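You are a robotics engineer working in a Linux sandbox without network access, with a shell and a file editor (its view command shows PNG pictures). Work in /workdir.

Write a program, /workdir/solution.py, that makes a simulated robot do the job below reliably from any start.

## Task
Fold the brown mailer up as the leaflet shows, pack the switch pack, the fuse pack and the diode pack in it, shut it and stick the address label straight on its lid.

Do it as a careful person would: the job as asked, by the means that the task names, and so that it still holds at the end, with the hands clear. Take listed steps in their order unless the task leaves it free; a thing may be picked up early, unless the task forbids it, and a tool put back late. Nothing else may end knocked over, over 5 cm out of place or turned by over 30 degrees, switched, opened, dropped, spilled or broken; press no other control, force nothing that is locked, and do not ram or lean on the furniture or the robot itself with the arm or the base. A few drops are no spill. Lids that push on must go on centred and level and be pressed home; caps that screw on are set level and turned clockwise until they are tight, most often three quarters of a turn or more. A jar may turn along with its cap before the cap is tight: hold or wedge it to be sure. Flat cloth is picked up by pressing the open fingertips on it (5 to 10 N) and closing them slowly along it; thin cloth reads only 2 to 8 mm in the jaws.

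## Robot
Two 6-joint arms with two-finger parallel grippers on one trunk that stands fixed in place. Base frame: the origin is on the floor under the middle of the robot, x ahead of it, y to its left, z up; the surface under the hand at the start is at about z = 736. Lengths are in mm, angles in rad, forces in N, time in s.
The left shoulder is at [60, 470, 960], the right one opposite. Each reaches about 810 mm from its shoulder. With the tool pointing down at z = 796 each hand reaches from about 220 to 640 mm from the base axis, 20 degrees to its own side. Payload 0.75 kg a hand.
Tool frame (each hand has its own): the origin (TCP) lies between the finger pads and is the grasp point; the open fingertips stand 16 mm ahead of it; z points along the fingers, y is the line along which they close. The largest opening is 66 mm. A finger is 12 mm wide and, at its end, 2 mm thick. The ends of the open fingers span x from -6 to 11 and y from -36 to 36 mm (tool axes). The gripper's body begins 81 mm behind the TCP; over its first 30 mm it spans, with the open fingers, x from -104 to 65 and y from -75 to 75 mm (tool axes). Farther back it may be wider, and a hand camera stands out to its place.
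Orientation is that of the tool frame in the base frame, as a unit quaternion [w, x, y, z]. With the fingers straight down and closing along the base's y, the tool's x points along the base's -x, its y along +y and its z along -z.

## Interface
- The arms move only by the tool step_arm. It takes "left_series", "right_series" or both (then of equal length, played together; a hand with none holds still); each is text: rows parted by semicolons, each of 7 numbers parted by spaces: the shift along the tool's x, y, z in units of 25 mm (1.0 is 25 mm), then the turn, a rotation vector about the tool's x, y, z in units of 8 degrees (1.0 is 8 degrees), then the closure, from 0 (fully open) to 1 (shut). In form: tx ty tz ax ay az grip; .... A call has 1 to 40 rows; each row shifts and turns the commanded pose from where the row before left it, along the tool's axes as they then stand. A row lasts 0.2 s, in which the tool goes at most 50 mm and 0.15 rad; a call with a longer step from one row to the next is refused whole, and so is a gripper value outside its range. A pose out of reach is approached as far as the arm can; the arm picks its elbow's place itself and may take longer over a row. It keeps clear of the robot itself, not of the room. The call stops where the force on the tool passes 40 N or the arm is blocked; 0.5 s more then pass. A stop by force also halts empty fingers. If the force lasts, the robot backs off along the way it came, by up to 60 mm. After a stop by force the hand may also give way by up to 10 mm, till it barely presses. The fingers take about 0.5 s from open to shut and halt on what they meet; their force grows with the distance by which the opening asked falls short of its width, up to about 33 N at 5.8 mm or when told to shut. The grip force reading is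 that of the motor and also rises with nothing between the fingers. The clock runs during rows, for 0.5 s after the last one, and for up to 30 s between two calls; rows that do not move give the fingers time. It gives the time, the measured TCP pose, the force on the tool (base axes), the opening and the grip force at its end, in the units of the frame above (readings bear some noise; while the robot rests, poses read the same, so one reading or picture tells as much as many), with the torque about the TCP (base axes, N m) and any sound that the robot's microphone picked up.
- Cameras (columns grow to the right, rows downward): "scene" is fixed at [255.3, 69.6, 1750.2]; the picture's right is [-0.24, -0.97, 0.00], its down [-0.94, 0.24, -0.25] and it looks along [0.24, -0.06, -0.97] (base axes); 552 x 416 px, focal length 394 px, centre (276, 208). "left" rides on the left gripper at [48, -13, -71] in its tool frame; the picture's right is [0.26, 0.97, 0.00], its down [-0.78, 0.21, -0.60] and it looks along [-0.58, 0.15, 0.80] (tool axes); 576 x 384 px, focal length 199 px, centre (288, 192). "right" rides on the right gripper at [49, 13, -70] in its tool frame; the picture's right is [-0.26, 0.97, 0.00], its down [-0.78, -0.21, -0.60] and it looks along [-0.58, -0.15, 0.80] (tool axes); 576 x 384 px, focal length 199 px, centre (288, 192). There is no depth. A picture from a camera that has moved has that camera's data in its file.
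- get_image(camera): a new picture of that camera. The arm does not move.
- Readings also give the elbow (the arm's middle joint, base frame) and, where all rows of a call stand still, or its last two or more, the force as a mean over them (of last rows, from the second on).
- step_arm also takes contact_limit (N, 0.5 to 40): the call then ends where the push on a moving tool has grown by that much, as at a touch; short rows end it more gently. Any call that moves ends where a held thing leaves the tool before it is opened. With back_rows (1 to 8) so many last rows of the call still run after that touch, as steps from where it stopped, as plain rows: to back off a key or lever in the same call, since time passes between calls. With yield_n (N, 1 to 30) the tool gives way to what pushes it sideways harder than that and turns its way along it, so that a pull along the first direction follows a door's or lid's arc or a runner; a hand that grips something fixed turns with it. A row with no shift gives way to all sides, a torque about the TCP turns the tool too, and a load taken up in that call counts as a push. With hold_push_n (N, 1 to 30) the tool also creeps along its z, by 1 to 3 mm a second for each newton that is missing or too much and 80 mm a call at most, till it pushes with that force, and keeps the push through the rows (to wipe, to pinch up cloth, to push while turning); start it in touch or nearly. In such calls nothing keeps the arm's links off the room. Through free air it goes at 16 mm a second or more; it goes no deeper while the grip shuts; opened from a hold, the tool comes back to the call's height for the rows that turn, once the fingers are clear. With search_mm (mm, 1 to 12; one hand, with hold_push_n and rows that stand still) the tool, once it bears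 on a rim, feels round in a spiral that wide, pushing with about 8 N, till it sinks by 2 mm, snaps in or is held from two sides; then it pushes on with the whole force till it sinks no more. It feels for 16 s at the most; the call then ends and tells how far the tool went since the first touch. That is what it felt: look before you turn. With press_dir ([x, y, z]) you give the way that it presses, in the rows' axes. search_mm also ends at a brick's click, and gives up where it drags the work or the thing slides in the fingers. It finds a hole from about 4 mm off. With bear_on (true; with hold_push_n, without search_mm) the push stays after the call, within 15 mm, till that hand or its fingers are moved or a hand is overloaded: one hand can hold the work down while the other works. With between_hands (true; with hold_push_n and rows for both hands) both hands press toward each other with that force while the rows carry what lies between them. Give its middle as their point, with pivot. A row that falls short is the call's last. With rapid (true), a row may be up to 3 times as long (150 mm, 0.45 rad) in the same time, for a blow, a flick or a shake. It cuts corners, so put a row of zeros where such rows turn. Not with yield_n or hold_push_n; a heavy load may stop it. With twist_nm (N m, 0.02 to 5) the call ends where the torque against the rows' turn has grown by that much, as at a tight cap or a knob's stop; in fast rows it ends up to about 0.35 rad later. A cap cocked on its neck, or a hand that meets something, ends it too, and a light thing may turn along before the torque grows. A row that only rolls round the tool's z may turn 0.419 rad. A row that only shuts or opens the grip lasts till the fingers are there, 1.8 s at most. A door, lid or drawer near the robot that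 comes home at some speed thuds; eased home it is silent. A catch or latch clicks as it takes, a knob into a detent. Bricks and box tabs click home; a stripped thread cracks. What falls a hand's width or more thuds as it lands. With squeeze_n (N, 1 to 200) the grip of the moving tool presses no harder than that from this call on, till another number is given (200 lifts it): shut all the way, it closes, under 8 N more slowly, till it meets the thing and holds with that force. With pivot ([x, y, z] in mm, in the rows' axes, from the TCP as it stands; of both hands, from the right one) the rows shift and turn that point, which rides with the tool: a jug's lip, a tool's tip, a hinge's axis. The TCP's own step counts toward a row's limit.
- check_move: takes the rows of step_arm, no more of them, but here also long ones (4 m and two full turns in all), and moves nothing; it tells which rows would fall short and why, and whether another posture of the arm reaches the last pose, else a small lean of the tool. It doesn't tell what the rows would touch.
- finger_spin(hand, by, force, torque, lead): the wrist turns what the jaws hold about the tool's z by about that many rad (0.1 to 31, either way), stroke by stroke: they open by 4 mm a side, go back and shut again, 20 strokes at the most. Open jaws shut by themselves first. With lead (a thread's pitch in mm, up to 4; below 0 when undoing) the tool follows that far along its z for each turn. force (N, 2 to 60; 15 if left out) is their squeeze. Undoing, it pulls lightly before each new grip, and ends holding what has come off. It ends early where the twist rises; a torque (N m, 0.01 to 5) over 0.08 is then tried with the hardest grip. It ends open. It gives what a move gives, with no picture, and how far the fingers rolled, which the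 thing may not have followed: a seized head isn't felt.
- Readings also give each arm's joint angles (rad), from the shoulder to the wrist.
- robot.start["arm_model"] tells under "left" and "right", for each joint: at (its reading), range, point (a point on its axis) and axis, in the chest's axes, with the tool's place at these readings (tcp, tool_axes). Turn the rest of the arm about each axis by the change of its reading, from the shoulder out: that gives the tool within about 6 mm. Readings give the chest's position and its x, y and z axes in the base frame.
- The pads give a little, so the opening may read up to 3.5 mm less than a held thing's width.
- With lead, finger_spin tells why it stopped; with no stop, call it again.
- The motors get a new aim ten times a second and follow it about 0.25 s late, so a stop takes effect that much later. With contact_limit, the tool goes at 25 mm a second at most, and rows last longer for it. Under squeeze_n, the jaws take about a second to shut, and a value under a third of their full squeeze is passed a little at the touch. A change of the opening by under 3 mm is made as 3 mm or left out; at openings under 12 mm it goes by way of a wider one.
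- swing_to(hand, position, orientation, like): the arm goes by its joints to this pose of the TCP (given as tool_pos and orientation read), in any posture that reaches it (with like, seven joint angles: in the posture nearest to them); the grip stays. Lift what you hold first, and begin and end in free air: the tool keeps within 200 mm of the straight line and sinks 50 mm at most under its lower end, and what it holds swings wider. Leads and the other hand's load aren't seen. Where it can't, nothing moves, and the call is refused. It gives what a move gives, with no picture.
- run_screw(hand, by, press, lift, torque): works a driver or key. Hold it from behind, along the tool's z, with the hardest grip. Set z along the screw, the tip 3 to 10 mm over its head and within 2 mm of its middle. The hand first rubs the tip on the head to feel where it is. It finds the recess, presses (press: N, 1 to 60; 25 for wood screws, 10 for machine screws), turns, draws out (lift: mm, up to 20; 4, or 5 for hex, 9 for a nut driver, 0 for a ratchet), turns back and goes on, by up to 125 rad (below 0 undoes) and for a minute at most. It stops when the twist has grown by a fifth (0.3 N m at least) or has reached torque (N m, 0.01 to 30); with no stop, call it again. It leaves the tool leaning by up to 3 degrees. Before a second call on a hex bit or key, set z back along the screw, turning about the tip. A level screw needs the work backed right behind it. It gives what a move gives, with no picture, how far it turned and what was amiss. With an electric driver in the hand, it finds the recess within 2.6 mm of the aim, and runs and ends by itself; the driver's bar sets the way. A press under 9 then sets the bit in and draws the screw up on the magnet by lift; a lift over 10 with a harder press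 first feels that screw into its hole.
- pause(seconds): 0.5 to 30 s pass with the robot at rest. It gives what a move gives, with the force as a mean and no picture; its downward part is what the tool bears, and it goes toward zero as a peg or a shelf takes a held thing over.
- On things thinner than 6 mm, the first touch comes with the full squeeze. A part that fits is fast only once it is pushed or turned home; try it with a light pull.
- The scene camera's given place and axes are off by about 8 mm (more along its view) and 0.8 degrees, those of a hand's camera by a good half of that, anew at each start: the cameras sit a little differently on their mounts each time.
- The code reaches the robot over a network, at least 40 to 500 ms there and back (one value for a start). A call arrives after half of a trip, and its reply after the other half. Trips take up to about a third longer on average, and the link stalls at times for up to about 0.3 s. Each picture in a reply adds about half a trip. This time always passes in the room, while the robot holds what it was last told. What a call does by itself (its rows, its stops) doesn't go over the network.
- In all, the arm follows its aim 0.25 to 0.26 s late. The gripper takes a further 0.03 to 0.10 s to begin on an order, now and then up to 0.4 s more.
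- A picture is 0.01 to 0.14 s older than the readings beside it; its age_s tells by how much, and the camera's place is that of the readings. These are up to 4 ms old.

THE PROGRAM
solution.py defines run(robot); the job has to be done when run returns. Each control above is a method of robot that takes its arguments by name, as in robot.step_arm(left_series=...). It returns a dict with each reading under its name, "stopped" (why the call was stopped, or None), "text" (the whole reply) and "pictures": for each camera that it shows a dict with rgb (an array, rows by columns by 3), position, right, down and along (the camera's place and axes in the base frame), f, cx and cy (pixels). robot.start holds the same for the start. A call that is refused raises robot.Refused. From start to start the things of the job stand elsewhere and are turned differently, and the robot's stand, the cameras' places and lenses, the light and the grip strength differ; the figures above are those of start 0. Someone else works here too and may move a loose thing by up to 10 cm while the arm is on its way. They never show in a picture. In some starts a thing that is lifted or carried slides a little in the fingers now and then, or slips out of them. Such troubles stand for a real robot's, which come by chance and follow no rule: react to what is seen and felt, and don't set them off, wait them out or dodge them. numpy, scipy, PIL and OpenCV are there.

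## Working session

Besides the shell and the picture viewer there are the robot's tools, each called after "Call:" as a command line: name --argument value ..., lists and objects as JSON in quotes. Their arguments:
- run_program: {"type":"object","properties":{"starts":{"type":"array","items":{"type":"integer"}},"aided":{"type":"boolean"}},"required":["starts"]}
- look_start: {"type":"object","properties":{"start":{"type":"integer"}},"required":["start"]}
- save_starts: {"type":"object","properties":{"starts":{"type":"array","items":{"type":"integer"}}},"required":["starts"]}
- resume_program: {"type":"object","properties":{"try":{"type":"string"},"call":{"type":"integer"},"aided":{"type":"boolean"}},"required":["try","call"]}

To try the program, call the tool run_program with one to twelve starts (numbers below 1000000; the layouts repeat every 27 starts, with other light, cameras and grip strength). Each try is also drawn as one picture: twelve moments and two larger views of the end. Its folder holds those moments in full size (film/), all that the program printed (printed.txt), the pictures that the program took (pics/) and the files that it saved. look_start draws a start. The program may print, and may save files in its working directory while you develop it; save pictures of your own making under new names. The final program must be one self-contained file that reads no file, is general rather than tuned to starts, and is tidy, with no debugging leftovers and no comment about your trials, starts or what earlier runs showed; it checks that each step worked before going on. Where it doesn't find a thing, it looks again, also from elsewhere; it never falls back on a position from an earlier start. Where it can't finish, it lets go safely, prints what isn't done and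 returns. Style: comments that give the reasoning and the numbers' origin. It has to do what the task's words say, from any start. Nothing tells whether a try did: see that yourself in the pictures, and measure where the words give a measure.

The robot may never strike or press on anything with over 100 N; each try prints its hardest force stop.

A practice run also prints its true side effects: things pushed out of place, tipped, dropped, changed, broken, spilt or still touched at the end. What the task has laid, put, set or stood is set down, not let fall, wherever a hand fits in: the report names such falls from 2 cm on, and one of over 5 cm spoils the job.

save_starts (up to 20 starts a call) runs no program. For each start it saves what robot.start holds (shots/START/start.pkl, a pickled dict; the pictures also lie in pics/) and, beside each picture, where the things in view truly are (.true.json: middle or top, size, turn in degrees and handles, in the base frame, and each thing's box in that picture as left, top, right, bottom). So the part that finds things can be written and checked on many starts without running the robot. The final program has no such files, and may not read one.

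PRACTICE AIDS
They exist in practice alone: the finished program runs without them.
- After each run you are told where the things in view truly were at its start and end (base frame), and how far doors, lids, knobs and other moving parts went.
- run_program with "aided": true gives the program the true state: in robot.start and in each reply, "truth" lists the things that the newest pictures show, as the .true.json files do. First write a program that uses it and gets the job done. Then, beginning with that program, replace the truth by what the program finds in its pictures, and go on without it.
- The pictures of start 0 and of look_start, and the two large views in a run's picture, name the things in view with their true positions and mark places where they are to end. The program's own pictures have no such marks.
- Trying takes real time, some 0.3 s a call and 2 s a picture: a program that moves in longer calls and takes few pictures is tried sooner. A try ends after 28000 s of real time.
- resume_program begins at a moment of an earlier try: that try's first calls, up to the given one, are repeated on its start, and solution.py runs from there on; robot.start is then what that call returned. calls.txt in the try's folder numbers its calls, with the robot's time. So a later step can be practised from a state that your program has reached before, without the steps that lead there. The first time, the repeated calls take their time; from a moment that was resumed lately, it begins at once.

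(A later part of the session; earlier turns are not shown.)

```bash
cd /workdir && grep -n "def rolling" -B1 -A42 src/55_strokes.py; sed -n 139,152p src/55_strokes.py; for r in runs/1[345]*; do n=$(grep -h "FOLD.*set R side up" $r/log.txt 2>/dev/null | head -1 | cut -d' ' -f1); [ -n "$n" ] && [ -f $r/state_$n.gz ] && echo "$(( ${r##*start} % 27 )) ${r#runs/}/state_$n"; done | sort -n | awk '{a[$1]=$2} END{for(k in a) print k,a[k]}' | sort -n > /tmp/rollstates.txt; wc -l /tmp/rollstates.txt
```

```text
228-
229:def rolling(shape, names, along, stages):
230-    """Take the corner of a flap that is bent to an L between the fingers.  The lower finger slips under its
231-    foot while the mailer is tipped and sets that upright; then the hand swings over the top and shuts.
232-    Last it tilts inward, which shears the inner wall down and its tab into the slot.
233-    A stage gives the hinges' angles, the hand's pitch, how far the finger reaches past the corner, and the opening."""
234-    foot = names[0]
235-    outward, axis = PANELS[foot].outward, hinge_axis(foot)
236-    sandwich = [*names, *(n for n in NAMES if n.endswith('ear'))]
237-
238-    def keys_for(shape, ways):
239-        def key(angles, pitch, depth, gap, **more):
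240-            bent = shape.bent(dict(zip(names, angles)))
241-            point = apply(bent.frame[foot], ways.spot - depth * (outward + max(-cosd(pitch), 0) * Z))
242-            tool = placed(turn(axis, pitch) @ ways.axes, fingertip(ways.finger, gap), point)
243-            return Key(tool, gap, bent, sandwich, **more)
244-
245-        arc = [key(*stage, speed=60 if stage[1] < 90 else 14) for stage in stages]
246-        # The hand comes in level and wide open, so that the upper finger
247-        # meets the flap from outside and far from the corner.
248-        near = arc[0]._replace(tool=shift(72 * outward) @ arc[0].tool, shape=shape)
249-        if arc[0].shape.angles[foot] == 0:
250-            # Tipping lifts a flat side most near the front.
251-            near, arc[0] = (k._replace(tool=shift(9 * Z - (ways.spot + 22) * Y) @ k.tool, shape=tipped(k.shape))
252-                            for k in (near, arc[0]))
253-        angles, _, depth, gap = stages[-1]
254-        if sum(angles) < 270:
255-            return [backed_off(near, 15, 10), near, *arc, backed_off(arc[-1], 45, 0)]
256-        shut, tilted = (key(angles, pitch, depth, gap, speed=14, wait=1.0)._replace(gap=0.0) for pitch in (87, 100))
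257-        off = arc[-1]._replace(gap=30.0, speed=60)
258-        return [backed_off(near, 15, 10), near, *arc, shut, *2 * [tilted, tilted._replace(gap=30.0, wait=0.6)], off,
259-                backed_off(off, 85, 0)]
260-
261-    return Stroke(shape, astride(foot, spots_on(foot, flap_length(foot), along), range(-36, 37, 4)), keys_for)
262-
263-
264-def doubling(shape, name, ways, goals, dwell):
265-    """Fold a flap over toward its parent, from the side of the fold: one finger pushes it round through these goals,
266-    the other stays just behind the parent.  follow is how far the hand turns."""
267-    base = PANELS[name].parent
268-
269-    def keys_for(shape, ways):
270-        def key(bent):
271-            left = goals[-1][name] - bent.angles[name]
def astride(name, spots, skews, pitches=(0,), finger=-1):
    """Ways in which the hand points at a flat panel's hinge from outside, with a finger toward each face.
    The upper (1) or the lower (-1) finger does the work.  follow is how far the hand is pitched up about the hinge."""
    outward = PANELS[name].outward
    ways = all_ways(spots, heading(outward) + np.array(skews), [0], (90, 270), follows=pitches)
    return ways._replace(finger=finger * np.sign(ways.axes[:, 2, 1]), cost=3 + 3 * ways.axes[:, :3, 2] @ outward)


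def on_the_way(shape, goals, step=18.0):
    """The shapes from this one through each of the goals, no more than a step apart in the sum of their angles."""
    shapes = [shape]
    for goal in goals:
        start = shapes[-1]
        count = int(sum(abs(angle - start.angles[n]) for n, angle in goal.items()) / step) + 1
27 /tmp/rollstates.txt
```

```bash
cd /workdir && cat > dev/feas.py <<'E'
exec(open('/workdir/dev/replay.py').read())
def feasible(b,task,nudging=False,top=6,limit=60):
    room,arms=b.room,b.rig.arms; room.nudging=nudging
    st=Stations(room,arms,b.mailer); o=np.flatnonzero(np.isfinite(st.effort))
    alone=np.array([[least_costs(room,a,s.thinned(300),st.poses[o]) for s in task.strokes] for a in arms])
    c=(alone[:,0]+alone[::-1,1:].sum(1)).min(0); k=o[np.isfinite(c)]; c=c[np.isfinite(c)]
    r=has_room(room,task,st.poses[k],ROOMY) if len(k) else np.zeros(0,bool); k=k[r]; c=c[r]
    k=k[np.argsort(c)]
    full=[(cast_task(room,arms,task,st.poses[i])[0],i) for i in k[:limit]]
    ok=sorted(f for f in full if np.isfinite(f[0]))
    return f'open{len(o)} alone{len(k)} ok{len(ok)}/{len(full)} '+' '.join(f'{c:.1f}@{st.poses[i][0,3]:.0f},{st.poses[i][1,3]:.0f}/{yaw_of(st.poses[i]):.0f}c{st.crowding[i]:.1f}' for c,i in ok[:top])
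def fix(b):
    if 'all packs' not in b.room.layers or 1: b.room.put_packs(b.things,None)
    return b
if __name__=='__main__':
    for l in open('/tmp/rollstates.txt'):
        L,f=l.split()
        if sys.argv[1:] and L not in sys.argv[1:]: continue
        b=fix(bench(f)); t=roll_side(b.shape,'right')
        print(L,[len(s.ways.cost) for s in t.strokes],feasible(b,t,top=3),flush=True)
E
time python3 dev/feas.py
```

```text
0 [51, 21] open9375 alone426 ok60/60 1.4@440,80/110c0.5 1.4@440,60/110c0.1 1.4@440,40/110c0.0
1 [50, 21] open8844 alone253 ok60/60 2.2@340,-60/100c0.0 2.4@340,-80/110c0.0 2.7@360,-60/100c0.0
2 [51, 21] open5121 alone280 ok60/60 2.2@340,-80/110c0.0 2.4@340,-60/110c0.0 2.5@300,-80/100c0.5
3 [53, 21] open4669 alone102 ok60/60 2.1@360,-20/100c0.6 2.8@340,-20/90c0.4 2.8@340,-40/90c0.1
4 [51, 21] open5151 alone245 ok60/60 2.6@420,-20/120c0.4 2.8@420,-40/120c0.6 2.8@440,-20/120c0.1
5 [57, 21] open8788 alone409 ok60/60 2.5@340,-80/110c0.1 2.5@340,-60/110c0.1 2.6@300,-80/100c0.5
6 [55, 21] open5434 alone15 ok15/15 5.8@500,-160/-60c0.6 6.3@500,-180/-60c0.1 6.7@520,-180/-70c0.7
7 [49, 21] open7937 alone288 ok60/60 1.9@420,40/100c0.5 2.3@460,40/110c0.7 2.3@420,20/100c0.0
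8 [53, 21] open7197 alone144 ok60/60 3.0@320,-80/110c0.4 3.2@320,-100/110c0.4 3.2@320,-60/110c0.4
9 [51, 21] open4728 alone2 ok2/2 9.2@380,-340/-60c0.0 13.0@520,-220/-70c0.8
10 [49, 21] open10103 alone470 ok60/60 1.8@360,0/110c0.3 1.8@360,-20/110c0.3 1.8@360,-40/110c0.2
11 [46, 21] open5780 alone128 ok60/60 3.3@320,-40/110c0.4 3.4@320,-60/110c0.4 3.6@360,-40/120c0.0
12 [50, 21] open7546 alone51 ok51/51 4.4@300,-100/100c0.7 4.6@340,-80/110c0.9 4.7@440,-20/110c0.9
13 [55, 21] open9157 alone429 ok60/60 2.4@340,-60/110c0.0 2.5@420,0/110c0.0 2.5@340,-80/110c0.0
14 [52, 21] open8952 alone313 ok60/60 1.3@380,160/110c0.5 1.4@380,140/110c0.3 1.4@360,160/110c0.8
15 [54, 21] open6163 alone156 ok60/60 1.5@380,20/100c0.8 1.5@360,0/100c0.0 1.6@380,0/100c0.5
16 [51, 21] open6390 alone135 ok60/60 3.2@300,-100/100c0.5 3.3@320,-100/110c0.4 3.5@360,-80/110c0.0
17 [55, 21] open8995 alone203 ok60/60 1.9@360,0/110c0.7 1.9@380,0/110c0.6 1.9@360,-20/110c0.3
18 [64, 21] open8115 alone256 ok60/60 2.9@340,-80/110c0.1 3.2@380,-60/120c0.0 3.4@360,-60/110c0.0
19 [53, 21] open4525 alone129 ok60/60 1.9@320,0/100c0.7 1.9@300,-60/100c0.5 1.9@300,-80/100c0.5
20 [52, 21] open3833 alone66 ok60/60 2.6@380,-40/100c0.6 3.2@360,-20/100c0.5 3.4@360,-40/90c0.5
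21 [46, 21] open5306 alone183 ok60/60 3.7@360,-60/100c0.0 3.9@420,20/120c0.4 4.0@340,20/100c0.6
22 [60, 21] open9017 alone312 ok60/60 3.4@380,-60/100c0.0 3.5@380,40/110c0.6 3.5@340,-80/110c0.1
23 [56, 21] open2817 alone37 ok37/37 3.5@320,-80/110c0.5 3.6@320,-100/110c0.5 3.7@360,-40/90c0.5
24 [48, 21] open6837 alone383 ok60/60 1.7@340,-40/100c0.0 1.7@340,-20/100c0.0 1.7@340,0/100c0.0
25 [50, 21] open3594 alone0 ok0/0 
26 [50, 21] open7140 alone85 ok60/60 4.6@320,-100/110c0.4 4.7@380,-80/120c0.0 4.7@360,-80/120c0.0
real	2m33.819s
user	2m31.912s
sys	0m1.841s
```

```bash
cd /workdir && grep -n -i "nudg" dev/hooks.py dev/aid.py dev/x_*.py | head; sed -n 60,140p dev/hooks.py | cut -c1-330; cat dev/x_job.py dev/x_early.py go.sh all.sh; grep -il "nudg" runs/1[3-5]*/log.txt mock/*.txt mock/*/log.txt 2>/dev/null | head -30
```

```text
dev/aid.py:88:trace(Stations,'best_for',lambda s,r,*a:'none' if r is None else ps(s.poses[r])+' nudging'*s.room.nudging)
dev/x_t.py:3:    for x in (-51,50): b.perform(b.engage(nudge_pack(lying(x,3,19,90),12)))
        if t: log(name,t)
        return r
    setattr(cls,name,g)
trace(Packer,'carry_over',lambda b,r,n,s,e:INFO.append(f"{n[0]}{s.anchor[:2,3].astype(int).tolist()}>{e.anchor[:2,3].astype(int).tolist()}".replace(' ','')))
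trace(Packer,'draw_out',lambda b,r,*a:INFO.append(f'draw{SPY.n}'))
def _room(b,f=Job.make_room):
    INFO[:]=[]
    try: f(b)
    finally: log('FOLD room',*INFO)
Job.make_room=_room
def main(robot):
    b=begin(robot,Job); b.work(); b.finish(); log('DONE',f'{time.time()-SPY.t0:.0f}s real')
def main(robot):
    b=begin(robot,Job)
    f=Job.fold
    def g(b,step,fo):
        if 'left' in step.name or ('195' in os.getcwd() and 'ear' in step.name): 1/0
        try: f(b,step,fo)
        except Setback as e:
            if 'no place' in str(e): save(b,''); log(e); 1/0
            raise
    Job.fold=g
    b.work()
#!/bin/bash
# go.sh tail state : build and dry-run
cd /workdir; [ -n "$2" ] && echo "${@:2}" > dev/resume.txt; python3 build.py dev/aid.py dev/$1.py && python3 dev/mock.py | tail -${N:-14} | cut -c1-200
#!/bin/bash
# all.sh tail [layouts]: mock over layouts
cd /workdir; python3 build.py dev/aid.py dev/$1.py || exit; L=${@:2}; [ -z "$L" ] && L=$(seq 0 26)
mkdir -p /tmp/allsol; cp solution.py /tmp/allsol/; export SOLDIR=/tmp/allsol OMP_NUM_THREADS=1 OPENBLAS_NUM_THREADS=1
echo $L | tr ' ' '\n' | xargs -P${P:-2} -I{} sh -c 'timeout 900 python3 dev/mock.py {} >/dev/null 2>&1'
for s in $L; do f=/tmp/mock/$s/log.txt; if grep -q DONE $f; then echo -n "$s:d$(grep -c drag $f)t$(grep -c tow $f)s$(grep -c SETB $f) "; else echo -n "$s:FAIL[$(tail -1 $f | cut -d" " -f3- | sed "s/SETBACK //;s/there is no place.*/place/;s/the arms find no hold.*/hold/" | cut -c1-150)] "; fi; done
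```

```bash
cd /workdir && for f in runs/1[2-5]*/log.txt /tmp/mock/*/log.txt; do if grep -q "nudging" $f; then s=$(echo $f | sed 's/.*start//;s/.*mock.//;s/.log.txt//'); echo "L$((s%27)) $f: $(grep -v 'look\|SAVED' $f | awk '/nudging/{p=$4;w=1} w&&/FOLD|SETB/{print p, $5,$6,$7,$8,$9; w=0}' | tr '\n' ';')"; fi; done | sort -V; cd dev; python3 sheet.py 3 0.9 $(for L in 6 25 23; do f=$(awk -v L=$L '$1==L{print $2}' /tmp/rollstates.txt); r=${f%/*}; n=${f##*_}; ls ../runs/$r/pics/*_scene.png | sed -n 2p; done; for L in 6 25 23; do f=$(awk -v L=$L '$1==L{print $2}' /tmp/rollstates.txt); r=${f%/*}; n=${f##*_}; ls ../runs/$r/pics/*_scene.png | awk -F'pics/' -v n=$n '$2+0>n+12' | head -1; done)
```

```text
(no output)
```

View /workdir/v/s.png

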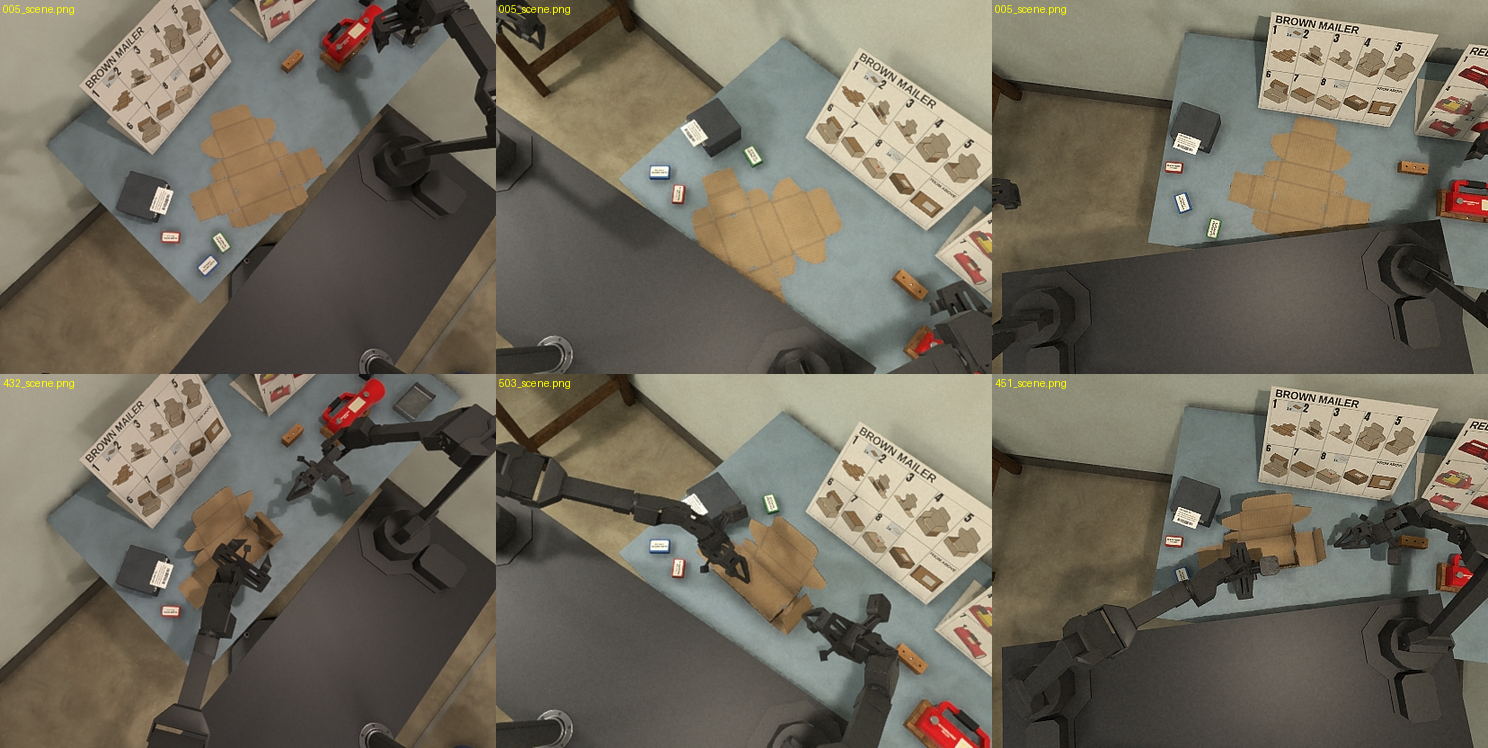

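```bash
cd /workdir; grep "^25 \|^9 \|^6 " /tmp/rollstates.txt; for f in runs/1[2-5]*/log.txt /tmp/mock/*/log.txt; do s=$(echo $f | sed 's/.*start//;s/.*mock.//;s/.log.txt//'); L=$((s%27)); if [ $L = 25 -o $L = 9 ]; then echo "L$L $f"; grep -v 'look\|SAVED' $f | sed -n '/set R side up/,/roll R side in/p' | grep "best_for\|engage\|SETB" | cut -c1-130 | head -6; fi; done
```

```text
6 143_start114/state_410
9 158_start198/state_410
25 155_start187/state_482
L25 runs/131_start52/log.txt
473 845s engage L@[146,-16,0] az-8 el0 r270 f0 R@[-102,177,2] az155 el0 r90 f0
L9 runs/143_start117/log.txt
428 846s engage L@[146,12,0] az-24 el0 r270 f0 R@[-102,177,2] az168 el0 r90 f0
L25 runs/145_start160/log.txt
494 989s engage L@[146,-20,0] az-8 el0 r270 f0 R@[-102,177,2] az168 el0 r90 f0
L25 runs/147_start160/log.txt
L25 runs/150_start160/log.txt
L25 runs/153_start160/log.txt
L9 runs/155_start171/log.txt
452 972s engage R@[146,28,0] az-36 el0 r270 f0 L@[-102,177,2] az142 el0 r270 f0
L25 runs/155_start187/log.txt
499 868s engage L@[146,-16,0] az-8 el0 r270 f0 R@[-102,177,2] az168 el0 r90 f0
L9 runs/158_start198/log.txt
410 774s best_for (380.0,-340.0)/-60.0
420 807s best_for (520.0,-220.0)/-70.0
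434 838s engage R@[146,-8,0] az-24 el0 r90 f0 L@[-102,177,2] az168 el0 r270 f0bash: 0_state_52: value too great for base (error token is "0_state_52")
```

```bash
cd /workdir && grep -v 'look\|SAVED' runs/155_start187/log.txt | sed -n '/R front ear/,/roll R side in/p' | cut -c1-170; cat > /tmp/t2.py <<'E'
__name__='x'
exec(open('/workdir/dev/feas.py').read())
import re
for r in ('131_start52','145_start160','155_start187','143_start117','155_start171','158_start198'):
    n=[l.split()[0] for l in open(f'/workdir/runs/{r}/log.txt') if 'FOLD' in l and 'set R side up' in l][-1]
    try: b=fix(bench(f'{r}/state_{n}'))
    except Exception as e: print(r,e); continue
    t=roll_side(b.shape,'right')
    print(r,show(b.mailer),{k[0]:v[:2,3].round().tolist() for k,v in b.things.items()})
    print('  ',feasible(b,t,top=5),flush=True)
    b.room.put_packs({})
    print('   no packs',feasible(b,t,top=5),flush=True)
E
python3 /tmp/t2.py
```

```text
458 777s FOLD 435 R front ear @439 > RFe87
462 786s engage R@[146,-28,0] az-0 el0 r90 f0 L@[-50,-94,2] az-115 el0 r90 f0
482 816s FOLD 458 set R side up @462 > Ro37
493 858s tow R@[-55,-94,2] az-90 el0 r270 f0(340.0,-60.0)/100.0
499 868s engage L@[146,-16,0] az-8 el0 r270 f0 R@[-102,177,2] az168 el0 r90 f0
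520 908s FOLD 482 roll R side in t @499 ERR506[B+14] click513 > F88 B88 RBe89 Ro90 Rt85 Ri95
131_start52 (346,-215)/-96 fw81 bw74 rbe85 rfe91 row38 rwt72 {'s': [291.0, 117.0], 'f': [270.0, 33.0], 'l': [425.0, 85.0], 'd': [583.0, -69.0]}
   open3607 alone0 ok0/0 
   no packs open4706 alone46 ok46/46 3.1@300,80/100c0.6 3.6@300,100/100c0.6 3.8@320,80/100c0.9 4.1@300,120/100c0.6 4.2@320,60/110c0.9
145_start160 (365,-192)/-87 fw81 bw75 rbe87 rfe96 row38 rwt83 {'s': [294.0, 117.0], 'f': [270.0, 33.0], 'l': [428.0, 85.0], 'd': [580.0, -69.0]}
   open3590 alone0 ok0/0 
   no packs open4714 alone49 ok49/49 2.7@300,80/100c0.6 3.1@300,100/100c0.6 3.2@320,80/100c0.9 3.5@300,120/100c0.6 4.0@320,60/100c0.6
155_start187 (352,-193)/-99 fw82 bw74 rbe85 rfe88 row37 rwt81 {'s': [294.0, 117.0], 'f': [270.0, 33.0], 'l': [425.0, 85.0], 'd': [583.0, -69.0]}
   open3594 alone0 ok0/0 
   no packs open4639 alone45 ok45/45 3.2@300,80/100c0.6 3.6@300,100/100c0.6 4.1@320,80/100c0.9 4.1@300,120/100c0.6 4.6@320,60/100c0.8
143_start117 (346,-205)/-96 fw81 bw73 rbe83 rfe91 row39 rwt84 {'s': [402.0, 30.0], 'f': [546.0, -18.0], 'l': [590.0, -59.0], 'd': [489.0, 32.0]}
   open5137 alone18 ok18/18 2.3@300,-60/100c0.8 2.3@300,-80/100c0.6 2.4@300,-40/100c0.9 2.9@320,-80/100c0.9 4.0@320,-80/110c0.6
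   no packs open7321 alone283 ok60/60 1.4@420,40/110c0.9 1.5@420,20/110c0.5 1.5@400,40/100c0.8 1.5@380,20/100c0.3 1.5@380,0/100c0.1
155_start171 (438,-185)/91 fw80 bw73 rbe83 rfe88 row34 rwt82 {'s': [402.0, 30.0], 'f': [549.0, -21.0], 'l': [587.0, -59.0], 'd': [316.0, 6.0]}
   open4674 alone1 ok1/1 9.0@380,-340/-60c0.0
   no packs open7033 alone208 ok60/60 1.3@420,40/110c0.9 1.3@420,20/110c0.5 1.3@400,40/100c0.8 1.3@380,0/100c0.1 1.3@380,20/100c0.3
158_start198 (443,-180)/91 fw81 bw75 rbe83 rfe91 row35 rwt83 {'s': [402.0, 30.0], 'f': [546.0, -18.0], 'l': [587.0, -59.0], 'd': [316.0, 6.0]}
   open4728 alone2 ok2/2 9.2@380,-340/-60c0.0 13.0@520,-220/-70c0.8
   no packs open7202 alone281 ok60/60 1.3@440,40/110c0.9 1.4@420,40/110c0.8 1.4@420,20/110c0.4 1.5@400,40/100c0.7 1.5@380,0/100c0.1
```

```bash
cd /workdir && cp -r src /tmp/src_157 && (P=1 ./all.sh x_job > /tmp/all_before.txt 2>&1 &) ; sed -n 1,100p src/75_packing.py; cat dev/mock.py | cut -c1-260; sed -n 80,100p dev/aid.py | cut -c1-260
```

```text
# ---------------------------------------------------------------------------
# The packs and the label
# ---------------------------------------------------------------------------
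# A grip is the tool's pose in the frame of a thing, which lies in the middle
# of its top.  Grips take the place of the axes in a stroke's ways.

TRAY = Mailer().bent({name: 90 for name in NAMES if 'wall' in name or 'ear' in name})
NOWHERE = Mailer(shift(1e4 * X))  # for strokes that are not told in the mailer's frame
# The packs go in side by side, in this order, and close together, as the lid's wings need the room at both ends.
# For each: the x at which it enters, the x at which it ends, and how far above the floor it is let go.
# No finger fits between two packs, so the tips stay just above the neighbour's top.
PACK_PLACES = {'switch pack': (-32, -32, 3), 'fuse pack': (14, -1, 8), 'diode pack': (41, 39, 8)}
WING_GAP = 66  # the lid's wings come down no nearer to the middle than this
# Where the leaflet has the label, on the outside of the lid.
LABEL_PLACE = turn(X, 180, (0, 82, 0)) @ shift(18 * X)
LABEL_SLOPE = 13  # of the hand that takes the label; any flatter, and it would meet the table


def grips(spots, azimuths, elevations, rolls):
    ways = all_ways(spots, azimuths, elevations, rolls)
    return ways._replace(axes=placed(ways.axes, TIP, ways.spot), finger=np.where(ways.axes[:, 2, 1] > 0, -1, 1))


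def pack_grips():
    """Across the pack, leaning along it: in the box the hand has to lean away from the lid."""
    return grips([(x, 0, -7) for x in (-14, -7, 0, 7, 14)], (0, 180), (67, 71, 75, 79, 83), [0])


def any_grips():
    """Across the pack, leaning far along it or a little to its side."""
    ways = grips([(0, 0, -10)], range(0, 360, 90), (55, 65, 75, 85), range(0, 360, 90))
    return some(ways, abs(ways.axes[:, 1, 1]) > 0.95)


def label_grips():
    """On the edge that overhangs the feeder."""
    ways = grips([(x, -14, 0) for x in (-26, 0, 26)], np.arange(-150, -29, 15), [LABEL_SLOPE], (90, 270))
    return some(ways, abs(ways.spot[:, 0] + 34 * ways.axes[:, 0, 2]) < 13)


def height_of(name):
    return PACK_HEIGHT if name in PACKS else LABEL_HEIGHT


def width_of(name):
    return PACKS[name][1] if name in PACKS else 0.0


def taking(name, ways):
    """Pick a thing up.  This is told in a frame on the table under it.  The label is drawn off its feeder forward."""
    width, pose = width_of(name), shift(height_of(name) * Z)
    away = 10 * Z if name in PACKS else 14 * Z - 12 * Y

    def keys_for(shape, ways):
        around = Key(pose @ ways.axes, width + 22, shape, speed=30)
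        held = around._replace(gap=max(width - 8, 0), wait=1.4)
        clear = held._replace(tool=shift(away) @ held.tool, wait=0.0)
        return [backed_off(around, 55, 5), backed_off(around, 18, 0), around, held, clear, backed_off(clear, 0, 40)]

    return Stroke(NOWHERE, ways._replace(cost=np.zeros(len(ways.cost))), keys_for, picking=True)


def pack_place(name):
    return lying(PACK_PLACES[name][1], 4, CARD + PACK_HEIGHT, 90)


def either_way(ways):
    """Each grip twice: follow is by how much the thing is turned where it ends."""
    turns = np.repeat([0, 180], len(ways.cost))
    return some(ways, np.tile(np.arange(len(ways.cost)), 2))._replace(follow=turns, cost=np.zeros(len(turns)))


def stow_pack(name, ways, toll):
    """Lower a pack into the box and move it to its place, which pushes its neighbour along."""
    width, (entry, end, hover) = width_of(name), PACK_PLACES[name]
    walls = [f'{side} {part}' for side in SIDES for part in ('wall top', 'inner wall')]

    def keys_for(shape, ways):
        def key(x):
            # The fingers widen upward, so near a wall the hand has to lean away from it.
            lean = turn(Y, -1.5 * np.sign(x) * max(abs(x) + width / 2 - 50, 0))
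            pose = shift([x, 4, CARD + PACK_HEIGHT + hover]) @ lean @ turn(Z, 90 + ways.follow)
            return Key(pose @ ways.axes, width - 8, shape, walls, 20)

        entered, down = key(entry), key(end)
        free = down._replace(gap=width + 6, wait=0.8)
        return [backed_off(entered, 45, 45 - hover), backed_off(entered, 0, 22 - hover), entered, down, free,
                backed_off(free, 0, 20)._replace(speed=40), backed_off(free, 45, 45)._replace(gap=OPEN)]

    return Task([Stroke(TRAY, either_way(ways), keys_for, toll=toll)])


def nudge_pack(pose, by):
    """Slide a pack toward the middle of the box, by a fingertip on its trailing half: there it cannot roll it over."""
    inward = -np.sign(pose[0, 3]) * X

    def keys_for(shape, ways):
        on = Key(touching(ways.axes, 1, 0, ways.spot, -Z), 0, shape, speed=12, push=-7 * Z, wait=0.2)
        slid = on._replace(tool=shift(by * inward) @ on.tool, push=on.push + 3 * inward, wait=0.6)
        return [backed_off(on, 45, 45), backed_off(on, 0, 6), on, slid, backed_off(slid, 0, 8),
"""dry run of solution.py from a saved state, without physics or pictures: python3 dev/mock.py [state]"""
import sys,os,gzip,pickle; sys.path.insert(0,os.environ.get('SOLDIR','/workdir'))
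os.makedirs('/tmp/mock',exist_ok=True); os.chdir('/tmp/mock')
import solution as S, numpy as np
f=sys.argv[1] if len(sys.argv)>1 else open('/workdir/dev/resume.txt').read().split()[0]
st=pickle.load(gzip.open(f'/workdir/runs/{f}.gz' if '/' in f else f'/workdir/mock/{f}.gz'))
d='/tmp/mock/'+f.replace('/','_'); os.makedirs(d,exist_ok=True); os.chdir(d)
os.environ['STATE']=f
class R:
    start=st['arms'][0]['reply']; Refused=KeyError
def move(self,*paths,**k):
    for p in paths:
        if p.rows:
            for r in p.rows: p.arm.command(r)
    S.SPY.t+=.2*max([len(p.rows) for p in paths],default=0)+1; S.SPY.n+=1; self.clicks+=1
S.Rig.move=move; S.Rig.settle=lambda *a,**k:None; S.Rig.pause=lambda *a:None; S.Arm.joints=lambda s:s.q
def look(s,*a,guesses=(),**k):
    if guesses: s.mailer=guesses[0]
    s.room.put_packs(s.things,s.wanted); return 1
S.Bench.look=look; S.Rig.view=lambda *a:None; S.fit_label=lambda v,p:p; S.spot_closely=lambda v,n,c,g,*a,**k:(1,g); S.Arm.reading=lambda s,k:np.array(s.gap+8*(s.gap>0) if 'grip' in k else [0,0,0.]); S.MOCK=True; S.save=lambda *a:None
try: S.run(R)
except SystemExit: pass
print(open('log.txt').read(),end='')
import resource; open('log.txt','a').write(f'MEM {resource.getrusage(0).ru_maxrss//1000}\n') if 'DONE' in open('log.txt').read() else 0
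Job.lay_label=lay; Job.dab_label=dab
trace(Packer,'apply_label',lambda b,r,*p:INFO.append(' '.join(map(wstr,p))))
Job.fold=fold; Job.deliver=deliver; Job.perform=perform
trace(Handler,'drag',lambda b,r,parts,track:INFO.append('dD'[len(parts)-1]))
trace(Handler,'tow',lambda b,r,parts,track:INFO.append('t'))
def print(*a,file=None):
    import builtins
    builtins.print(*a,file=file) if file or not str(a[:1]).startswith("('While") else log('SETBACK',str(a[0]).split(': ',1)[-1].split('(')[0])
trace(Stations,'best_for',lambda s,r,*a:'none' if r is None else ps(s.poses[r])+' nudging'*s.room.nudging)
trace(Handler,'slide',lambda b,r,t:'' if r else 'no hold')
```

```bash
cd /workdir; grep -n "def blocking" -B12 -A14 src/*.py | cut -d- -f3- ; cat /tmp/all_before.txt; pgrep -fa mock | head -3; for s in $(seq 0 26); do f=/tmp/mock/$s/log.txt; [ $f -nt /tmp/src_157 ] && echo "$s $(grep -c nudging $f) $(tail -2 $f | head -1 | cut -c1-60)"; done; cat dev/ed.py
```

```text
    return Task([Stroke(shape, all_ways(spots[:1], ALL_ROUND[::2], (54, 68, 80), UPPER_ROLLS), keys_for)])


def delivery(shape, name, ways, toll):
    return stow_pack(name, ways, toll) if name in PACKS else stick_label(shape, ways, toll)


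def only(chosen):
    """A toll that leaves a stroke to one arm."""
    return lambda arm, ways, stations: 0 if arm is chosen else np.inf


src/75_packing.py:157:def blocking(shape, stations, balls):
    """By station and set of balls: inf where the mailer is in their way, else 0."""
    balls = moved_balls(inverse(stations)[:, None], balls.reshape(-1, 4)).reshape(len(stations), *balls.shape)
    return np.where((shape.distance(balls[..., :3]) - balls[..., 3]).min(-1) > 20, 0, np.inf)
3837 xargs -P1 -I{} sh -c timeout 900 python3 dev/mock.py {} >/dev/null 2>&1
3855 sh -c timeout 900 python3 dev/mock.py 4 >/dev/null 2>&1
3856 timeout 900 python3 dev/mock.py 4
0 0 421 1179s DONE 62s real
1 0 436 1253s DONE 61s real
2 0 411 1116s DONE 58s real
3 0 427 1196s DONE 57s real
4 0 148 427s tow L@[55,-94,2] az-65 el0 r270 f0(560.0,20.0)/-150
def sub(f,a,b):
    import glob
    f=glob.glob(f'/workdir/src/{f}*.py')[0] if f[0].isdigit() else '/workdir/'+f
    s=open(f).read(); assert s.count(a)==1,(f,a,s.count(a)); open(f,'w').write(s.replace(a,b))
```

```bash
cd /workdir && cat > /tmp/e1.py <<'E'
exec(open('dev/ed.py').read())
# seesaw
sub('45','''def read_mailer(views''','''def rockings(mailer):
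    """While its back wall is only half up, the blank is a seesaw: it rests either on its bottom or on its lid."""
    back = mailer.angles['back wall']
    return [mailer.bent({'bottom': angle}) for angle in (0, back)] if 15 < back < 60 else [mailer]


def read_mailer(views''')
sub('65','''NEAR = 14  # sliding is too rough to bring the mailer any nearer to a station
''','''NEAR = 14  # sliding is too rough to bring the mailer any nearer to a station
UNLIKE = -200  # hands and their shadows do not bring the likeness of the true shape down that far
''')
sub('65','''    def approach(self, parts):''','''    def confirm(self, *arms):
        """Look, and make sure that the mailer still has the shape that is reckoned with."""
        if self.look(*arms) < UNLIKE:
            raise Setback('the mailer has changed its shape')

    def approach(self, parts):''')
sub('65','''        self.look(*firsts)
''','''        self.confirm(*firsts)
''')
sub('65','''            self.look(*[part.arm for part in parts])
''','''            self.confirm(*[part.arm for part in parts])
''')
sub('65','''        if self.look() < 0:
            # The box looks much the same from behind, but no mishap turns it that far.
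            _, found = search(self.rig.view(), self.mailer, 250, yaw_of(self.mailer.pose) + np.arange(-88, 89, 4))
            self.look(guesses=[self.mailer, found])
''','''        guesses = rockings(self.mailer)
        if self.look(guesses=guesses) < 0:
            # The box looks much the same from behind, but no mishap turns it that far.
            view, yaws = self.rig.view(), yaw_of(self.mailer.pose) + np.arange(-88, 89, 4)
            self.look(guesses=[self.mailer, *(search(view, guess, 250, yaws)[1] for guess in guesses)])
''')
# no nudging
sub('50','''    nudging = False  # whether the mailer may push packs aside, for want of another way
''','')
sub('50','''np.minimum((35 - self.clearance(rim, ['all packs'])) / 27, 0.9 if self.nudging else np.inf),''','''(35 - self.clearance(rim, ['all packs'])) / 27,''')
sub('65','''        goal, shunned, room.nudging = None, [], False
''','''        goal, shunned = None, []
''')
sub('65','''            if goal is None and room.nudging:
                raise Setback('there is no place on the table where the arms can do this')
            if goal is None:
                room.nudging = True
            elif not self.slide''','''            if goal is None:
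                self.cramped, self.cleared = task, not PACKS.keys() & self.things.keys()
                raise Setback('there is no free place on the table where the arms can do this')
            if not self.slide''')
sub('60','''        self.cleared = False  # whether the packs have been moved out of the blank's way
''','''        self.cleared = False  # whether the packs have been moved out of the mailer's way
        self.cramped = None  # the last task for which there was no place
''')
sub('75','''def blocking(shape, stations, balls):''','''def blocking(shape, stations, balls, margin=20):''')
sub('75','''.min(-1) > 20, 0, np.inf)''','''.min(-1) > margin, 0, np.inf)''')
sub('75','''def taking(name, ways):''','''def taking(name, ways, toll=None):''')
sub('75','''keys_for, picking=True)''','''keys_for, picking=True, toll=toll)''')
sub('80','''WORK_CENTRE, WORK_RADIUS = (380, -130), 320

''','''WORK_CENTRE, WORK_RADIUS = (380, -130), 320


def remoteness(poses):
    return norm(poses[..., :2, 3] - WORK_CENTRE)

''')
s=open('src/80_fetching.py').read()
a=s.index('    def make_room(self):'); b=s.index('    def put_back(self):')
s=s[:a]+'''    def make_room(self):
        """Move packs out of the mailer's way: at first by rule of thumb, later for a task that found no place."""
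        self.put_back()
        for name in PACKS.keys() - self.things.keys() - self.delivered:
            self.find(name)
        names = sorted(PACKS.keys() & self.things.keys(), key=lambda name: remoteness(self.things[name]))
        if self.cramped:
            self.clear_for(self.cramped, names)
        else:
            self.clear_middle(names)
        self.want(None)
        self.park()
        self.look()
        self.cleared = True

    def clear_middle(self, names):
        """Move these packs out of the space in which the blank is turned and folded, where that gains much."""
        for name in names:
            distance = remoteness(self.things[name])
            if distance < WORK_RADIUS:
                self.move_aside(name, 130, lambda to: (remoteness(to) > distance + 55) & (to[:, 1, 3] > WORK_CENTRE[1]))

    def clear_for(self, task, names):
        """Find the fewest of these packs without which the task has a place, and move them out of its way."""
        def beside_mailer(name, arm, ways, places):
            balls = swept_balls(arm, taking(name, ways), slice(None), places[:, None])
            return blocking(shape, self.mailer.pose[None], balls, 10)[0]

        def out_of_way(places):
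            # A pack reaches 35 mm from its middle, and the planner wants as much room again.
            packs = moved_balls(places, np.array([[0, 0, PACK_HEIGHT, 35.0]]))
            return (blocking(shape, track, packs, 35).sum(0) == 0) & (balls_apart(packs, hands) > 35)

        room, arms, shape = self.room, self.rig.arms, self.shape
        for chosen in (chosen for count in (1, 2, 3) for chosen in itertools.combinations(names, count)):
            room.put_packs({name: self.things[name] for name in names if name not in chosen})
            stations = Stations(room, arms, self.mailer)
            goal = stations.best_for([task], self.random, NEAR + 4)
            if goal is not None:
                track, (_, parts) = stations.track(goal), cast_task(room, arms, task, stations.poses[goal])
                hands = np.vstack([swept_balls(*part._replace(anchor=track[-1])) for part in parts])
                if all(self.move_aside(name, 250, out_of_way, partial(beside_mailer, name)) for name in chosen):
                    return

    def move_aside(self, name, spread, allowed, toll=None):
        """Carry a pack to an allowed place, a remote one by preference.  Tells whether there is one."""
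        def nuisance(places):
            costs = np.maximum(WORK_RADIUS + 60 - remoteness(places), 0) / 12
            return np.where(allowed(places) & (abs(places[:, 1, 3]) < PACK_RANGE - 20), costs, np.inf)

        self.want(name)
        parts = self.new_place(name, taking(name, any_grips(), toll), taking(name, pack_grips()), spread, 360, nuisance)
        if parts:
            self.carry_over(name, *parts)
        return bool(parts)

'''+s[b:]
open('src/80_fetching.py','w').write(s)
sub('80','''        spots = spots[(room.clearance(balls) > 0) & (room.from_edge[room.cells(balls[:, 0])] > 45)]
        bother = Stations.apart(spots, old) / 100 + nuisance(spots)
''','''        bother = Stations.apart(spots, old) / 100 + nuisance(spots)
        free = (room.clearance(balls) > 0) & (room.from_edge[room.cells(balls[:, 0])] > 45) & (bother < np.inf)
        spots, bother = spots[free], bother[free]
''')
sub('50','''(480, 0, table_z + PACK_HEIGHT), 390,''','''(480, 0, table_z + PACK_HEIGHT), PACK_RANGE,''')
sub('50','''PACK_HEIGHT = 16.0
''','''PACK_HEIGHT = 16.0
PACK_RANGE = 390  # how far to either side packs are looked for; farther right lie other red things
''')
sub('dev/aid.py',"+' nudging'*s.room.nudging","")
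E
python3 /tmp/e1.py && python3 build.py && awk 'length>120' src/*.py; grep -n "def balls_apart" -A8 src/*.py; grep -n "def moved_balls" -A6 src/*.py; grep -n "def balls" -A12 src/35*.py;  sed -n 1,60p dev/aid.py | cut -c1-240
```

```text
src/30_kinematics.py:95:def balls_apart(a, b):
src/30_kinematics.py-96-    """The least gap between two sets of balls."""
src/30_kinematics.py-97-    gaps = norm(a[..., :, None, :3] - b[..., None, :, :3]) - a[..., :, None, 3] - b[..., None, :, 3]
src/30_kinematics.py-98-    return gaps.min((-1, -2))
src/30_kinematics.py:87:def moved_balls(pose, balls):
src/30_kinematics.py-88-    centres = balls[..., :3] @ np.swapaxes(pose[..., :3, :3], -1, -2) + pose[..., None, :3, 3]
src/30_kinematics.py-89-    return np.concatenate([centres, np.broadcast_to(balls[..., 3:], centres.shape[:-1] + (1,))], -1)
src/30_kinematics.py-90-
src/30_kinematics.py-91-
src/30_kinematics.py-92-FOREARM_BALLS = np.array([(0, 0, z, 40) for z in (0, 60, 120, 180, 240)], float)
src/30_kinematics.py-93-
71:    def balls(self, q, gap, which=slice(None)):
72-        frames = link_frames(self.shoulder, q)
73-        return np.concatenate([moved_balls(self.foot @ frames[-1], hand_balls(gap, which)),
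74-                               moved_balls(self.foot @ frames[2], FOREARM_BALLS)], -2)
75-
76-    def torques(self, link, point, force):
77-        """What a force at this point of a link (6: the tool) does to the joints, in N m."""
78-        frames = np.array(link_frames(self.shoulder, self.q))
79-        moments = np.cross(apply(frames[link], point) - frames[:6, :3, 3], force) / 1000
80-        return dot(rotate(frames[:6], JOINT_AXES), moments) * (np.arange(6) <= link)
81-
82-    def command(self, row):
83-        """The pose to ask for so that the arm ends up at the row's joints with the row's push."""
def errs(b):
    if not SPY.truth: return ''
    T=SPY.angles(); M=b.mailer.angles; f=lambda A,n:A.get(n,0)+(A.get(PANELS[n].parent,0) if 'inner' in n else 0)
    e=' '.join(f'{SHORT[n]}{f(M,n)-f(T,n):+.0f}' for n in NAMES if 'top' not in n and abs(f(M,n)-f(T,n))>8); m=SPY.truth['brown mailer']
    d=norm(b.mailer.corners('bottom').mean(0)[:2]-m['centre'][:2]); y=wrap(yaw_of(b.mailer.pose)-m['yaw'])
    return e+(f' d{d:.0f}/{y:.0f}' if d>11 or abs(y)>4 else '')
LAST=['']
def show_look(b,r,*a,**k):
    e=errs(b); key=re.sub(r'[-+0-9]','',e)
    if e and key!=LAST[0]: INFO.append(f'ERR{SPY.n}[{e}]')
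    LAST[0]=key
    return f'{len(a)} fit{r:.0f} {ps(b.mailer.pose)} {astr(b.mailer.angles)} | {e}'
trace(Bench,'look',show_look)
trace(Bench,'fit_arms',lambda b,r,s:f'{len(s)} sightings')
trace(Handler,'drag',lambda b,r,parts,track:ps(track[-1]))
trace(Handler,'engage',lambda b,r,*a,**k:' '.join(map(wstr,r)))
def begin(robot,cls):
    global B
    if robot.start['time']>1:
        B=b=cls.__new__(cls); b.rig=Rig.__new__(Rig); b.rig.robot=Spy(robot); b.rig.left,b.rig.right=b.rig.arms=[Arm.__new__(Arm) for _ in range(2)]; load(b)
    else:
        B=b=cls(Spy(robot))
        b.set_up(); save(b,'cal')
    return b
def run(robot):
    try: main(robot)
    except Exception: log(' < '.join(f'{f.name}:{f.lineno}' for f in traceback.extract_tb(sys.exc_info()[2])[::-1]),repr(sys.exc_info()[1]))
    raise SystemExit('test')
trace(Handler,'tow',lambda b,r,parts,track:wstr(parts[0])+ps(track[-1]))
def fine(name,rows=8):
    """log the true angles every few rows of this method"""
    f=getattr(Job,name)
    def g(b,*a,**k):
        global CALL_ROWS
        CALL_ROWS=rows; take=Rig.take; seen=[SPY.angles()]; o=[]
        def t(s,r):
            take(s,r); A=SPY.angles(); d={n:v for n,v in A.items() if abs(v-seen[0].get(n,0))>2.5}
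            if d: seen[0].update(d); m=SPY.truth['brown mailer']; o.append(' '.join(f'{SHORT[k]}{v:.0f}' for k,v in d.items())+(f" T{m['tilt']:.0f}" if m['tilt']>1.5 else ''))
        Rig.take=t
        try: return f(b,*a,**k)
        finally:
            CALL_ROWS=40; Rig.take=take
            if o: log(name,'|'.join(o))
    setattr(Job,name,g)
def _rec(b,*a,f=Job.recover):
    save(b,''); INFO[:]=[]; f(b,*a)
    if INFO: log('recover',*INFO)
Job.recover=_rec
def tpk(b,n):
    t=SPY.truth.get('address label' if n=='label' else n)
    return f"{apply(inverse(b.mailer.pose),t['centre']).round().astype(int).tolist()}/{wrap(t['yaw']-yaw_of(b.mailer.pose),180):.0f}/{t.get('tilt',0):.0f}".replace(' ','') if t else ''
INFO=[]
trace(Packer,'pick_up',lambda b,r,n,p:INFO.append(f"pick{SPY.n}{p.arm.name[0]}"))
trace(Packer,'find',lambda b,r,n:INFO.append(f'seen{(inverse(b.mailer.pose)@r)[:2,3].round().astype(int).tolist()}/{wrap(yaw_of(inverse(b.mailer.pose)@r),180):.0f} {tpk(b,n)}'))
_fold=Job.fold; _deliver=Job.deliver; _perform=Job.perform
def fold(b,step,f):
    ang=lambda:SPY.angles() if SPY.truth else b.mailer.angles
    save(b,''); A=ang(); n=SPY.n; INFO[:]=[]
    try: _fold(b,step,f)
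    finally: log('FOLD',n,step.name.replace('the ','').replace('fold ','').replace('right','R').replace('left','L'),*INFO,'>',' '.join(f'{SHORT[k]}{v:.0f}' for k,v in ang().items() if abs(v-A.get(k,0))>5))
```

```bash
cd /workdir && cat > /tmp/e2.py <<'E'
exec(open('dev/ed.py').read())
sub('80','''            costs = np.maximum(WORK_RADIUS + 60 - remoteness(places), 0) / 12
            return np.where(allowed(places) & (abs(places[:, 1, 3]) < PACK_RANGE - 20), costs, np.inf)
''','''            middles = places[:, :3, 3]
            good = allowed(places) & (self.mailer.distance(middles) > 60) & (abs(middles[:, 1]) < PACK_RANGE - 20)
            return np.where(good, np.maximum(WORK_RADIUS + 60 - remoteness(places), 0) / 12, np.inf)
''')
sub('dev/hooks.py',"b.rig.clicks=0;","b.rig.clicks=0; b.cramped=None;")
E
python3 /tmp/e2.py; N=200 ./go.sh x_job 155_start187/state_482 | grep -v "look\|engage" | cut -c1-150 | head -50; cat /tmp/all_before.txt;  for s in $(seq 0 26); do f=/tmp/mock/$s/log.txt; [ $f -nt /tmp/src_157 ] && echo -n "$s:$(grep -c nudging $f) "; done
```

```text
482 816s best_for none
482 816s FOLD 482 roll R side in > 
482 816s SETBACK there is no free place on the table where the arms can do this.
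485 831s best_for (320.0,-100.0)/90.0
485 831s best_for none
485 831s best_for none
485 831s best_for (320.0,-100.0)/90.0
485 831s best_for (320.0,-80.0)/100.0
485 831s best_for none
485 831s best_for (320.0,-40.0)/100.0
486 837s FOLD room
486 837s best_for none
486 837s FOLD 486 roll R side in > 
486 837s SETBACK there is no free place on the table where the arms can do this.
489 848s best_for (320.0,-100.0)/90.0
489 848s best_for none
489 848s best_for none
489 848s best_for (320.0,-100.0)/90.0
489 848s best_for (340.0,-60.0)/100.0
489 848s best_for none
489 848s best_for (320.0,-80.0)/90.0
490 854s FOLD room
490 854s best_for none
490 854s FOLD 490 roll R side in > 
490 854s SETBACK there is no free place on the table where the arms can do this.
493 865s best_for (320.0,-80.0)/90.0
493 865s best_for none
493 865s best_for none
493 865s best_for (320.0,-80.0)/90.0
493 865s best_for (320.0,-40.0)/100.0
493 865s best_for none
493 865s best_for (320.0,-40.0)/100.0
494 871s FOLD room
494 871s best_for none
494 871s FOLD 494 roll R side in > 
494 871s SETBACK there is no free place on the table where the arms can do this.
497 882s best_for (320.0,-80.0)/90.0
497 882s best_for none
497 882s best_for none
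497 882s best_for (320.0,-80.0)/90.0
497 882s best_for (320.0,-60.0)/100.0
497 882s best_for none
497 882s best_for (320.0,-60.0)/100.0
498 887s FOLD room
498 887s best_for none
498 887s FOLD 498 roll R side in > 
498 887s SETBACK there is no free place on the table where the arms can do this.
501 898s best_for (340.0,-60.0)/100.0
501 898s best_for none
501 898s best_for none
0:0 1:0 2:0 3:0 4:0 5:0 6:0 7:0 8:0 9:0 
```

```bash
cd /workdir && python3 build.py && cat > /tmp/t3.py <<'E'
__name__='x'
exec(open('/workdir/dev/feas.py').read())
b=fix(bench('155_start187/state_482')); room=b.room; shape=b.shape
for name in PACKS:
    b.want(name); old=b.anchor(name); s=taking(name,any_grips())
    print(name,old[:2,3].round(),round(yaw_of(old)),'card',b.mailer.distance(old[:3,3]))
    for arm in b.rig.arms:
        c=way_costs(room,arm,s,old[None])[0]; balls=swept_balls(arm,s,slice(None),old)
        d=(b.mailer.distance(balls[...,:3])-balls[...,3]).min(-1)
        print('  ',arm.name,[(round(x,1),round(y)) for x,y in zip(c,d) if np.isfinite(x)])
E
python3 /tmp/t3.py | sed 's/np.float64//g'; grep "FOLD\|PACK\|pack" runs/155_start187/log.txt | grep -i "room\|pack" | cut -c1-200
```

```text
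switch pack [294. 117.] 120 card 81.180885
   left [((1.2), 75), ((0.0), 74), ((0.2), 74), ((1.6), 46), ((0.2), 63), ((0.0), 73), ((0.0), 73)]
   right [((4.2), 38), ((2.1), 46), ((2.6), 55)]
fuse pack [270.  33.] 30 card 64.65463
   left [((2.6), 33), ((0.5), 39), ((3.4), 40), ((0.0), 42), ((0.0), 42), ((2.1), 42), ((3.4), 47), ((1.1), 43), ((2.0), 42), ((0.5), 29), ((0.2), 41)]
   right [((0.1), 42), ((2.2), 42), ((0.5), 29), ((0.2), 41)]
diode pack [583. -69.] 50 card 152.07687
   left []
   right [((0.3), -36), ((0.3), -37), ((0.5), -27), ((0.8), -25)]
63 138s FOLD room pick58r d[483,-75]>[582,-69]
662 1200s DELIVER 634 switch pack t pick654l @657 seen[-34, 5]/-90 [-33,4,11]/90/0
691 1272s DELIVER 662 fuse pack t pick681l @684 seen[2, 1]/-90 [4,-1,11]/90/0
710 1310s DELIVER 691 diode pack pick699r @703 seen[44, 3]/-89 [46,2,11]/-89/0
```

```bash
cd /workdir && cat > /tmp/t4.py <<'E'
__name__='x'
exec(open('/workdir/dev/feas.py').read())
b=fix(bench(sys.argv[1])); room=b.room; shape=b.shape
def ma(name,spread,allowed,toll=None):
    b.want(name)
    xs=np.arange(700,180,-20.); ys=np.arange(300,-620,-15.)
    x,y=np.meshgrid(xs,ys,indexing='ij'); P=lying(x,y,room.table_z,0*x).reshape(-1,4,4)
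    balls=moved_balls(P,np.array([[0,0,0,50.]]))
    e=room.from_edge[room.cells(balls[:,0])]>45; c=room.clearance(balls)>0; a=allowed(P)
    ch=np.where(~e,' ',np.where(~c,'#',np.where(~a,'.','o'))).reshape(x.shape)
    print(name,' y',ys[0],ys[-1]); 
    for xx,r in zip(xs,ch): print(int(xx),''.join(r[:45])+'|'+''.join(r[45:]))
    raise SystemExit
b.move_aside=ma
names=sorted(PACKS,key=lambda n:remoteness(b.things[n]))
b.clear_for(roll_side(b.shape,'right'),names)
E
python3 /tmp/t4.py 155_start187/state_482; python3 /tmp/t4.py 158_start198/state_410
```

```text
fuse pack  y 300.0 -615.0
700                ooooooooooooo#################|#################
680                ooooooooooooo#################|#################
660                oooooooo###oo#################|#################
640                oooooo########################|#################
620                ooooo#########################|#################
600               ##oooo#########################|#################
580               #################.#############|#################
560               #################.........#####|#################
540              ################................|..ooo############
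520              ###############.................|..ooooooooooooo##
500              ############....................|...oooooooooooo##
480              ###########.....................|....ooooooooo####
460              ###########.....................|...oooooooo######
440             ###########......................|....oooooo#######
420             ###########......................|....oooooo#######
400             ##########.......................|....oooooo#######
380             #########........................|.....oooooo######
360            #########.........................|......oooooo#####
340            ######............................|.......ooooooooo#
320            #######...........................|.......oooooooooo
300            #######...........................|.......oooooooooo
280            #######...........................|.......oooooooooo
260           #######............................|......ooooooooooo
240               ##.............................|....ooooooooooooo
220                                              |                 
200                                              |                 
diode pack  y 300.0 -615.0
700                      ########################|#################
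680                      ########################|#################
660                      ########################|#################
640                     #############oooooo######|#################
620                     #############oooooooooooo|#################
600                     ############ooooooooooooo|oooooo###########
580                    #############ooooooooooooo|oooooooooooo####o
560                    #############.............|......ooooooooooo
540                    ############..............|......ooooooooooo
520                    ##########................|......ooooooooooo
500                   #######....................|......ooooooooooo
480                   ######.....................|......ooooooooooo
460                  ######......................|......oooooooooo#
440                  #######.....................|......oooooooooo#
420                  #######.....................|......oooooooooo#
400                 ########.....................|......oooooooooo#
380                 #######......................|.......oooooooooo
360                 #######......................|.......oooooooooo
340                #######.......................|.......oooooooooo
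320                    #.........................|......ooooooooooo
300                         .....................|......ooooooooooo
280                             .................|......ooooooooooo
260                                      ........|.....oooooooooooo
240                                              | ....oooooooooooo
220                                              |                 
200                                              |                 
```

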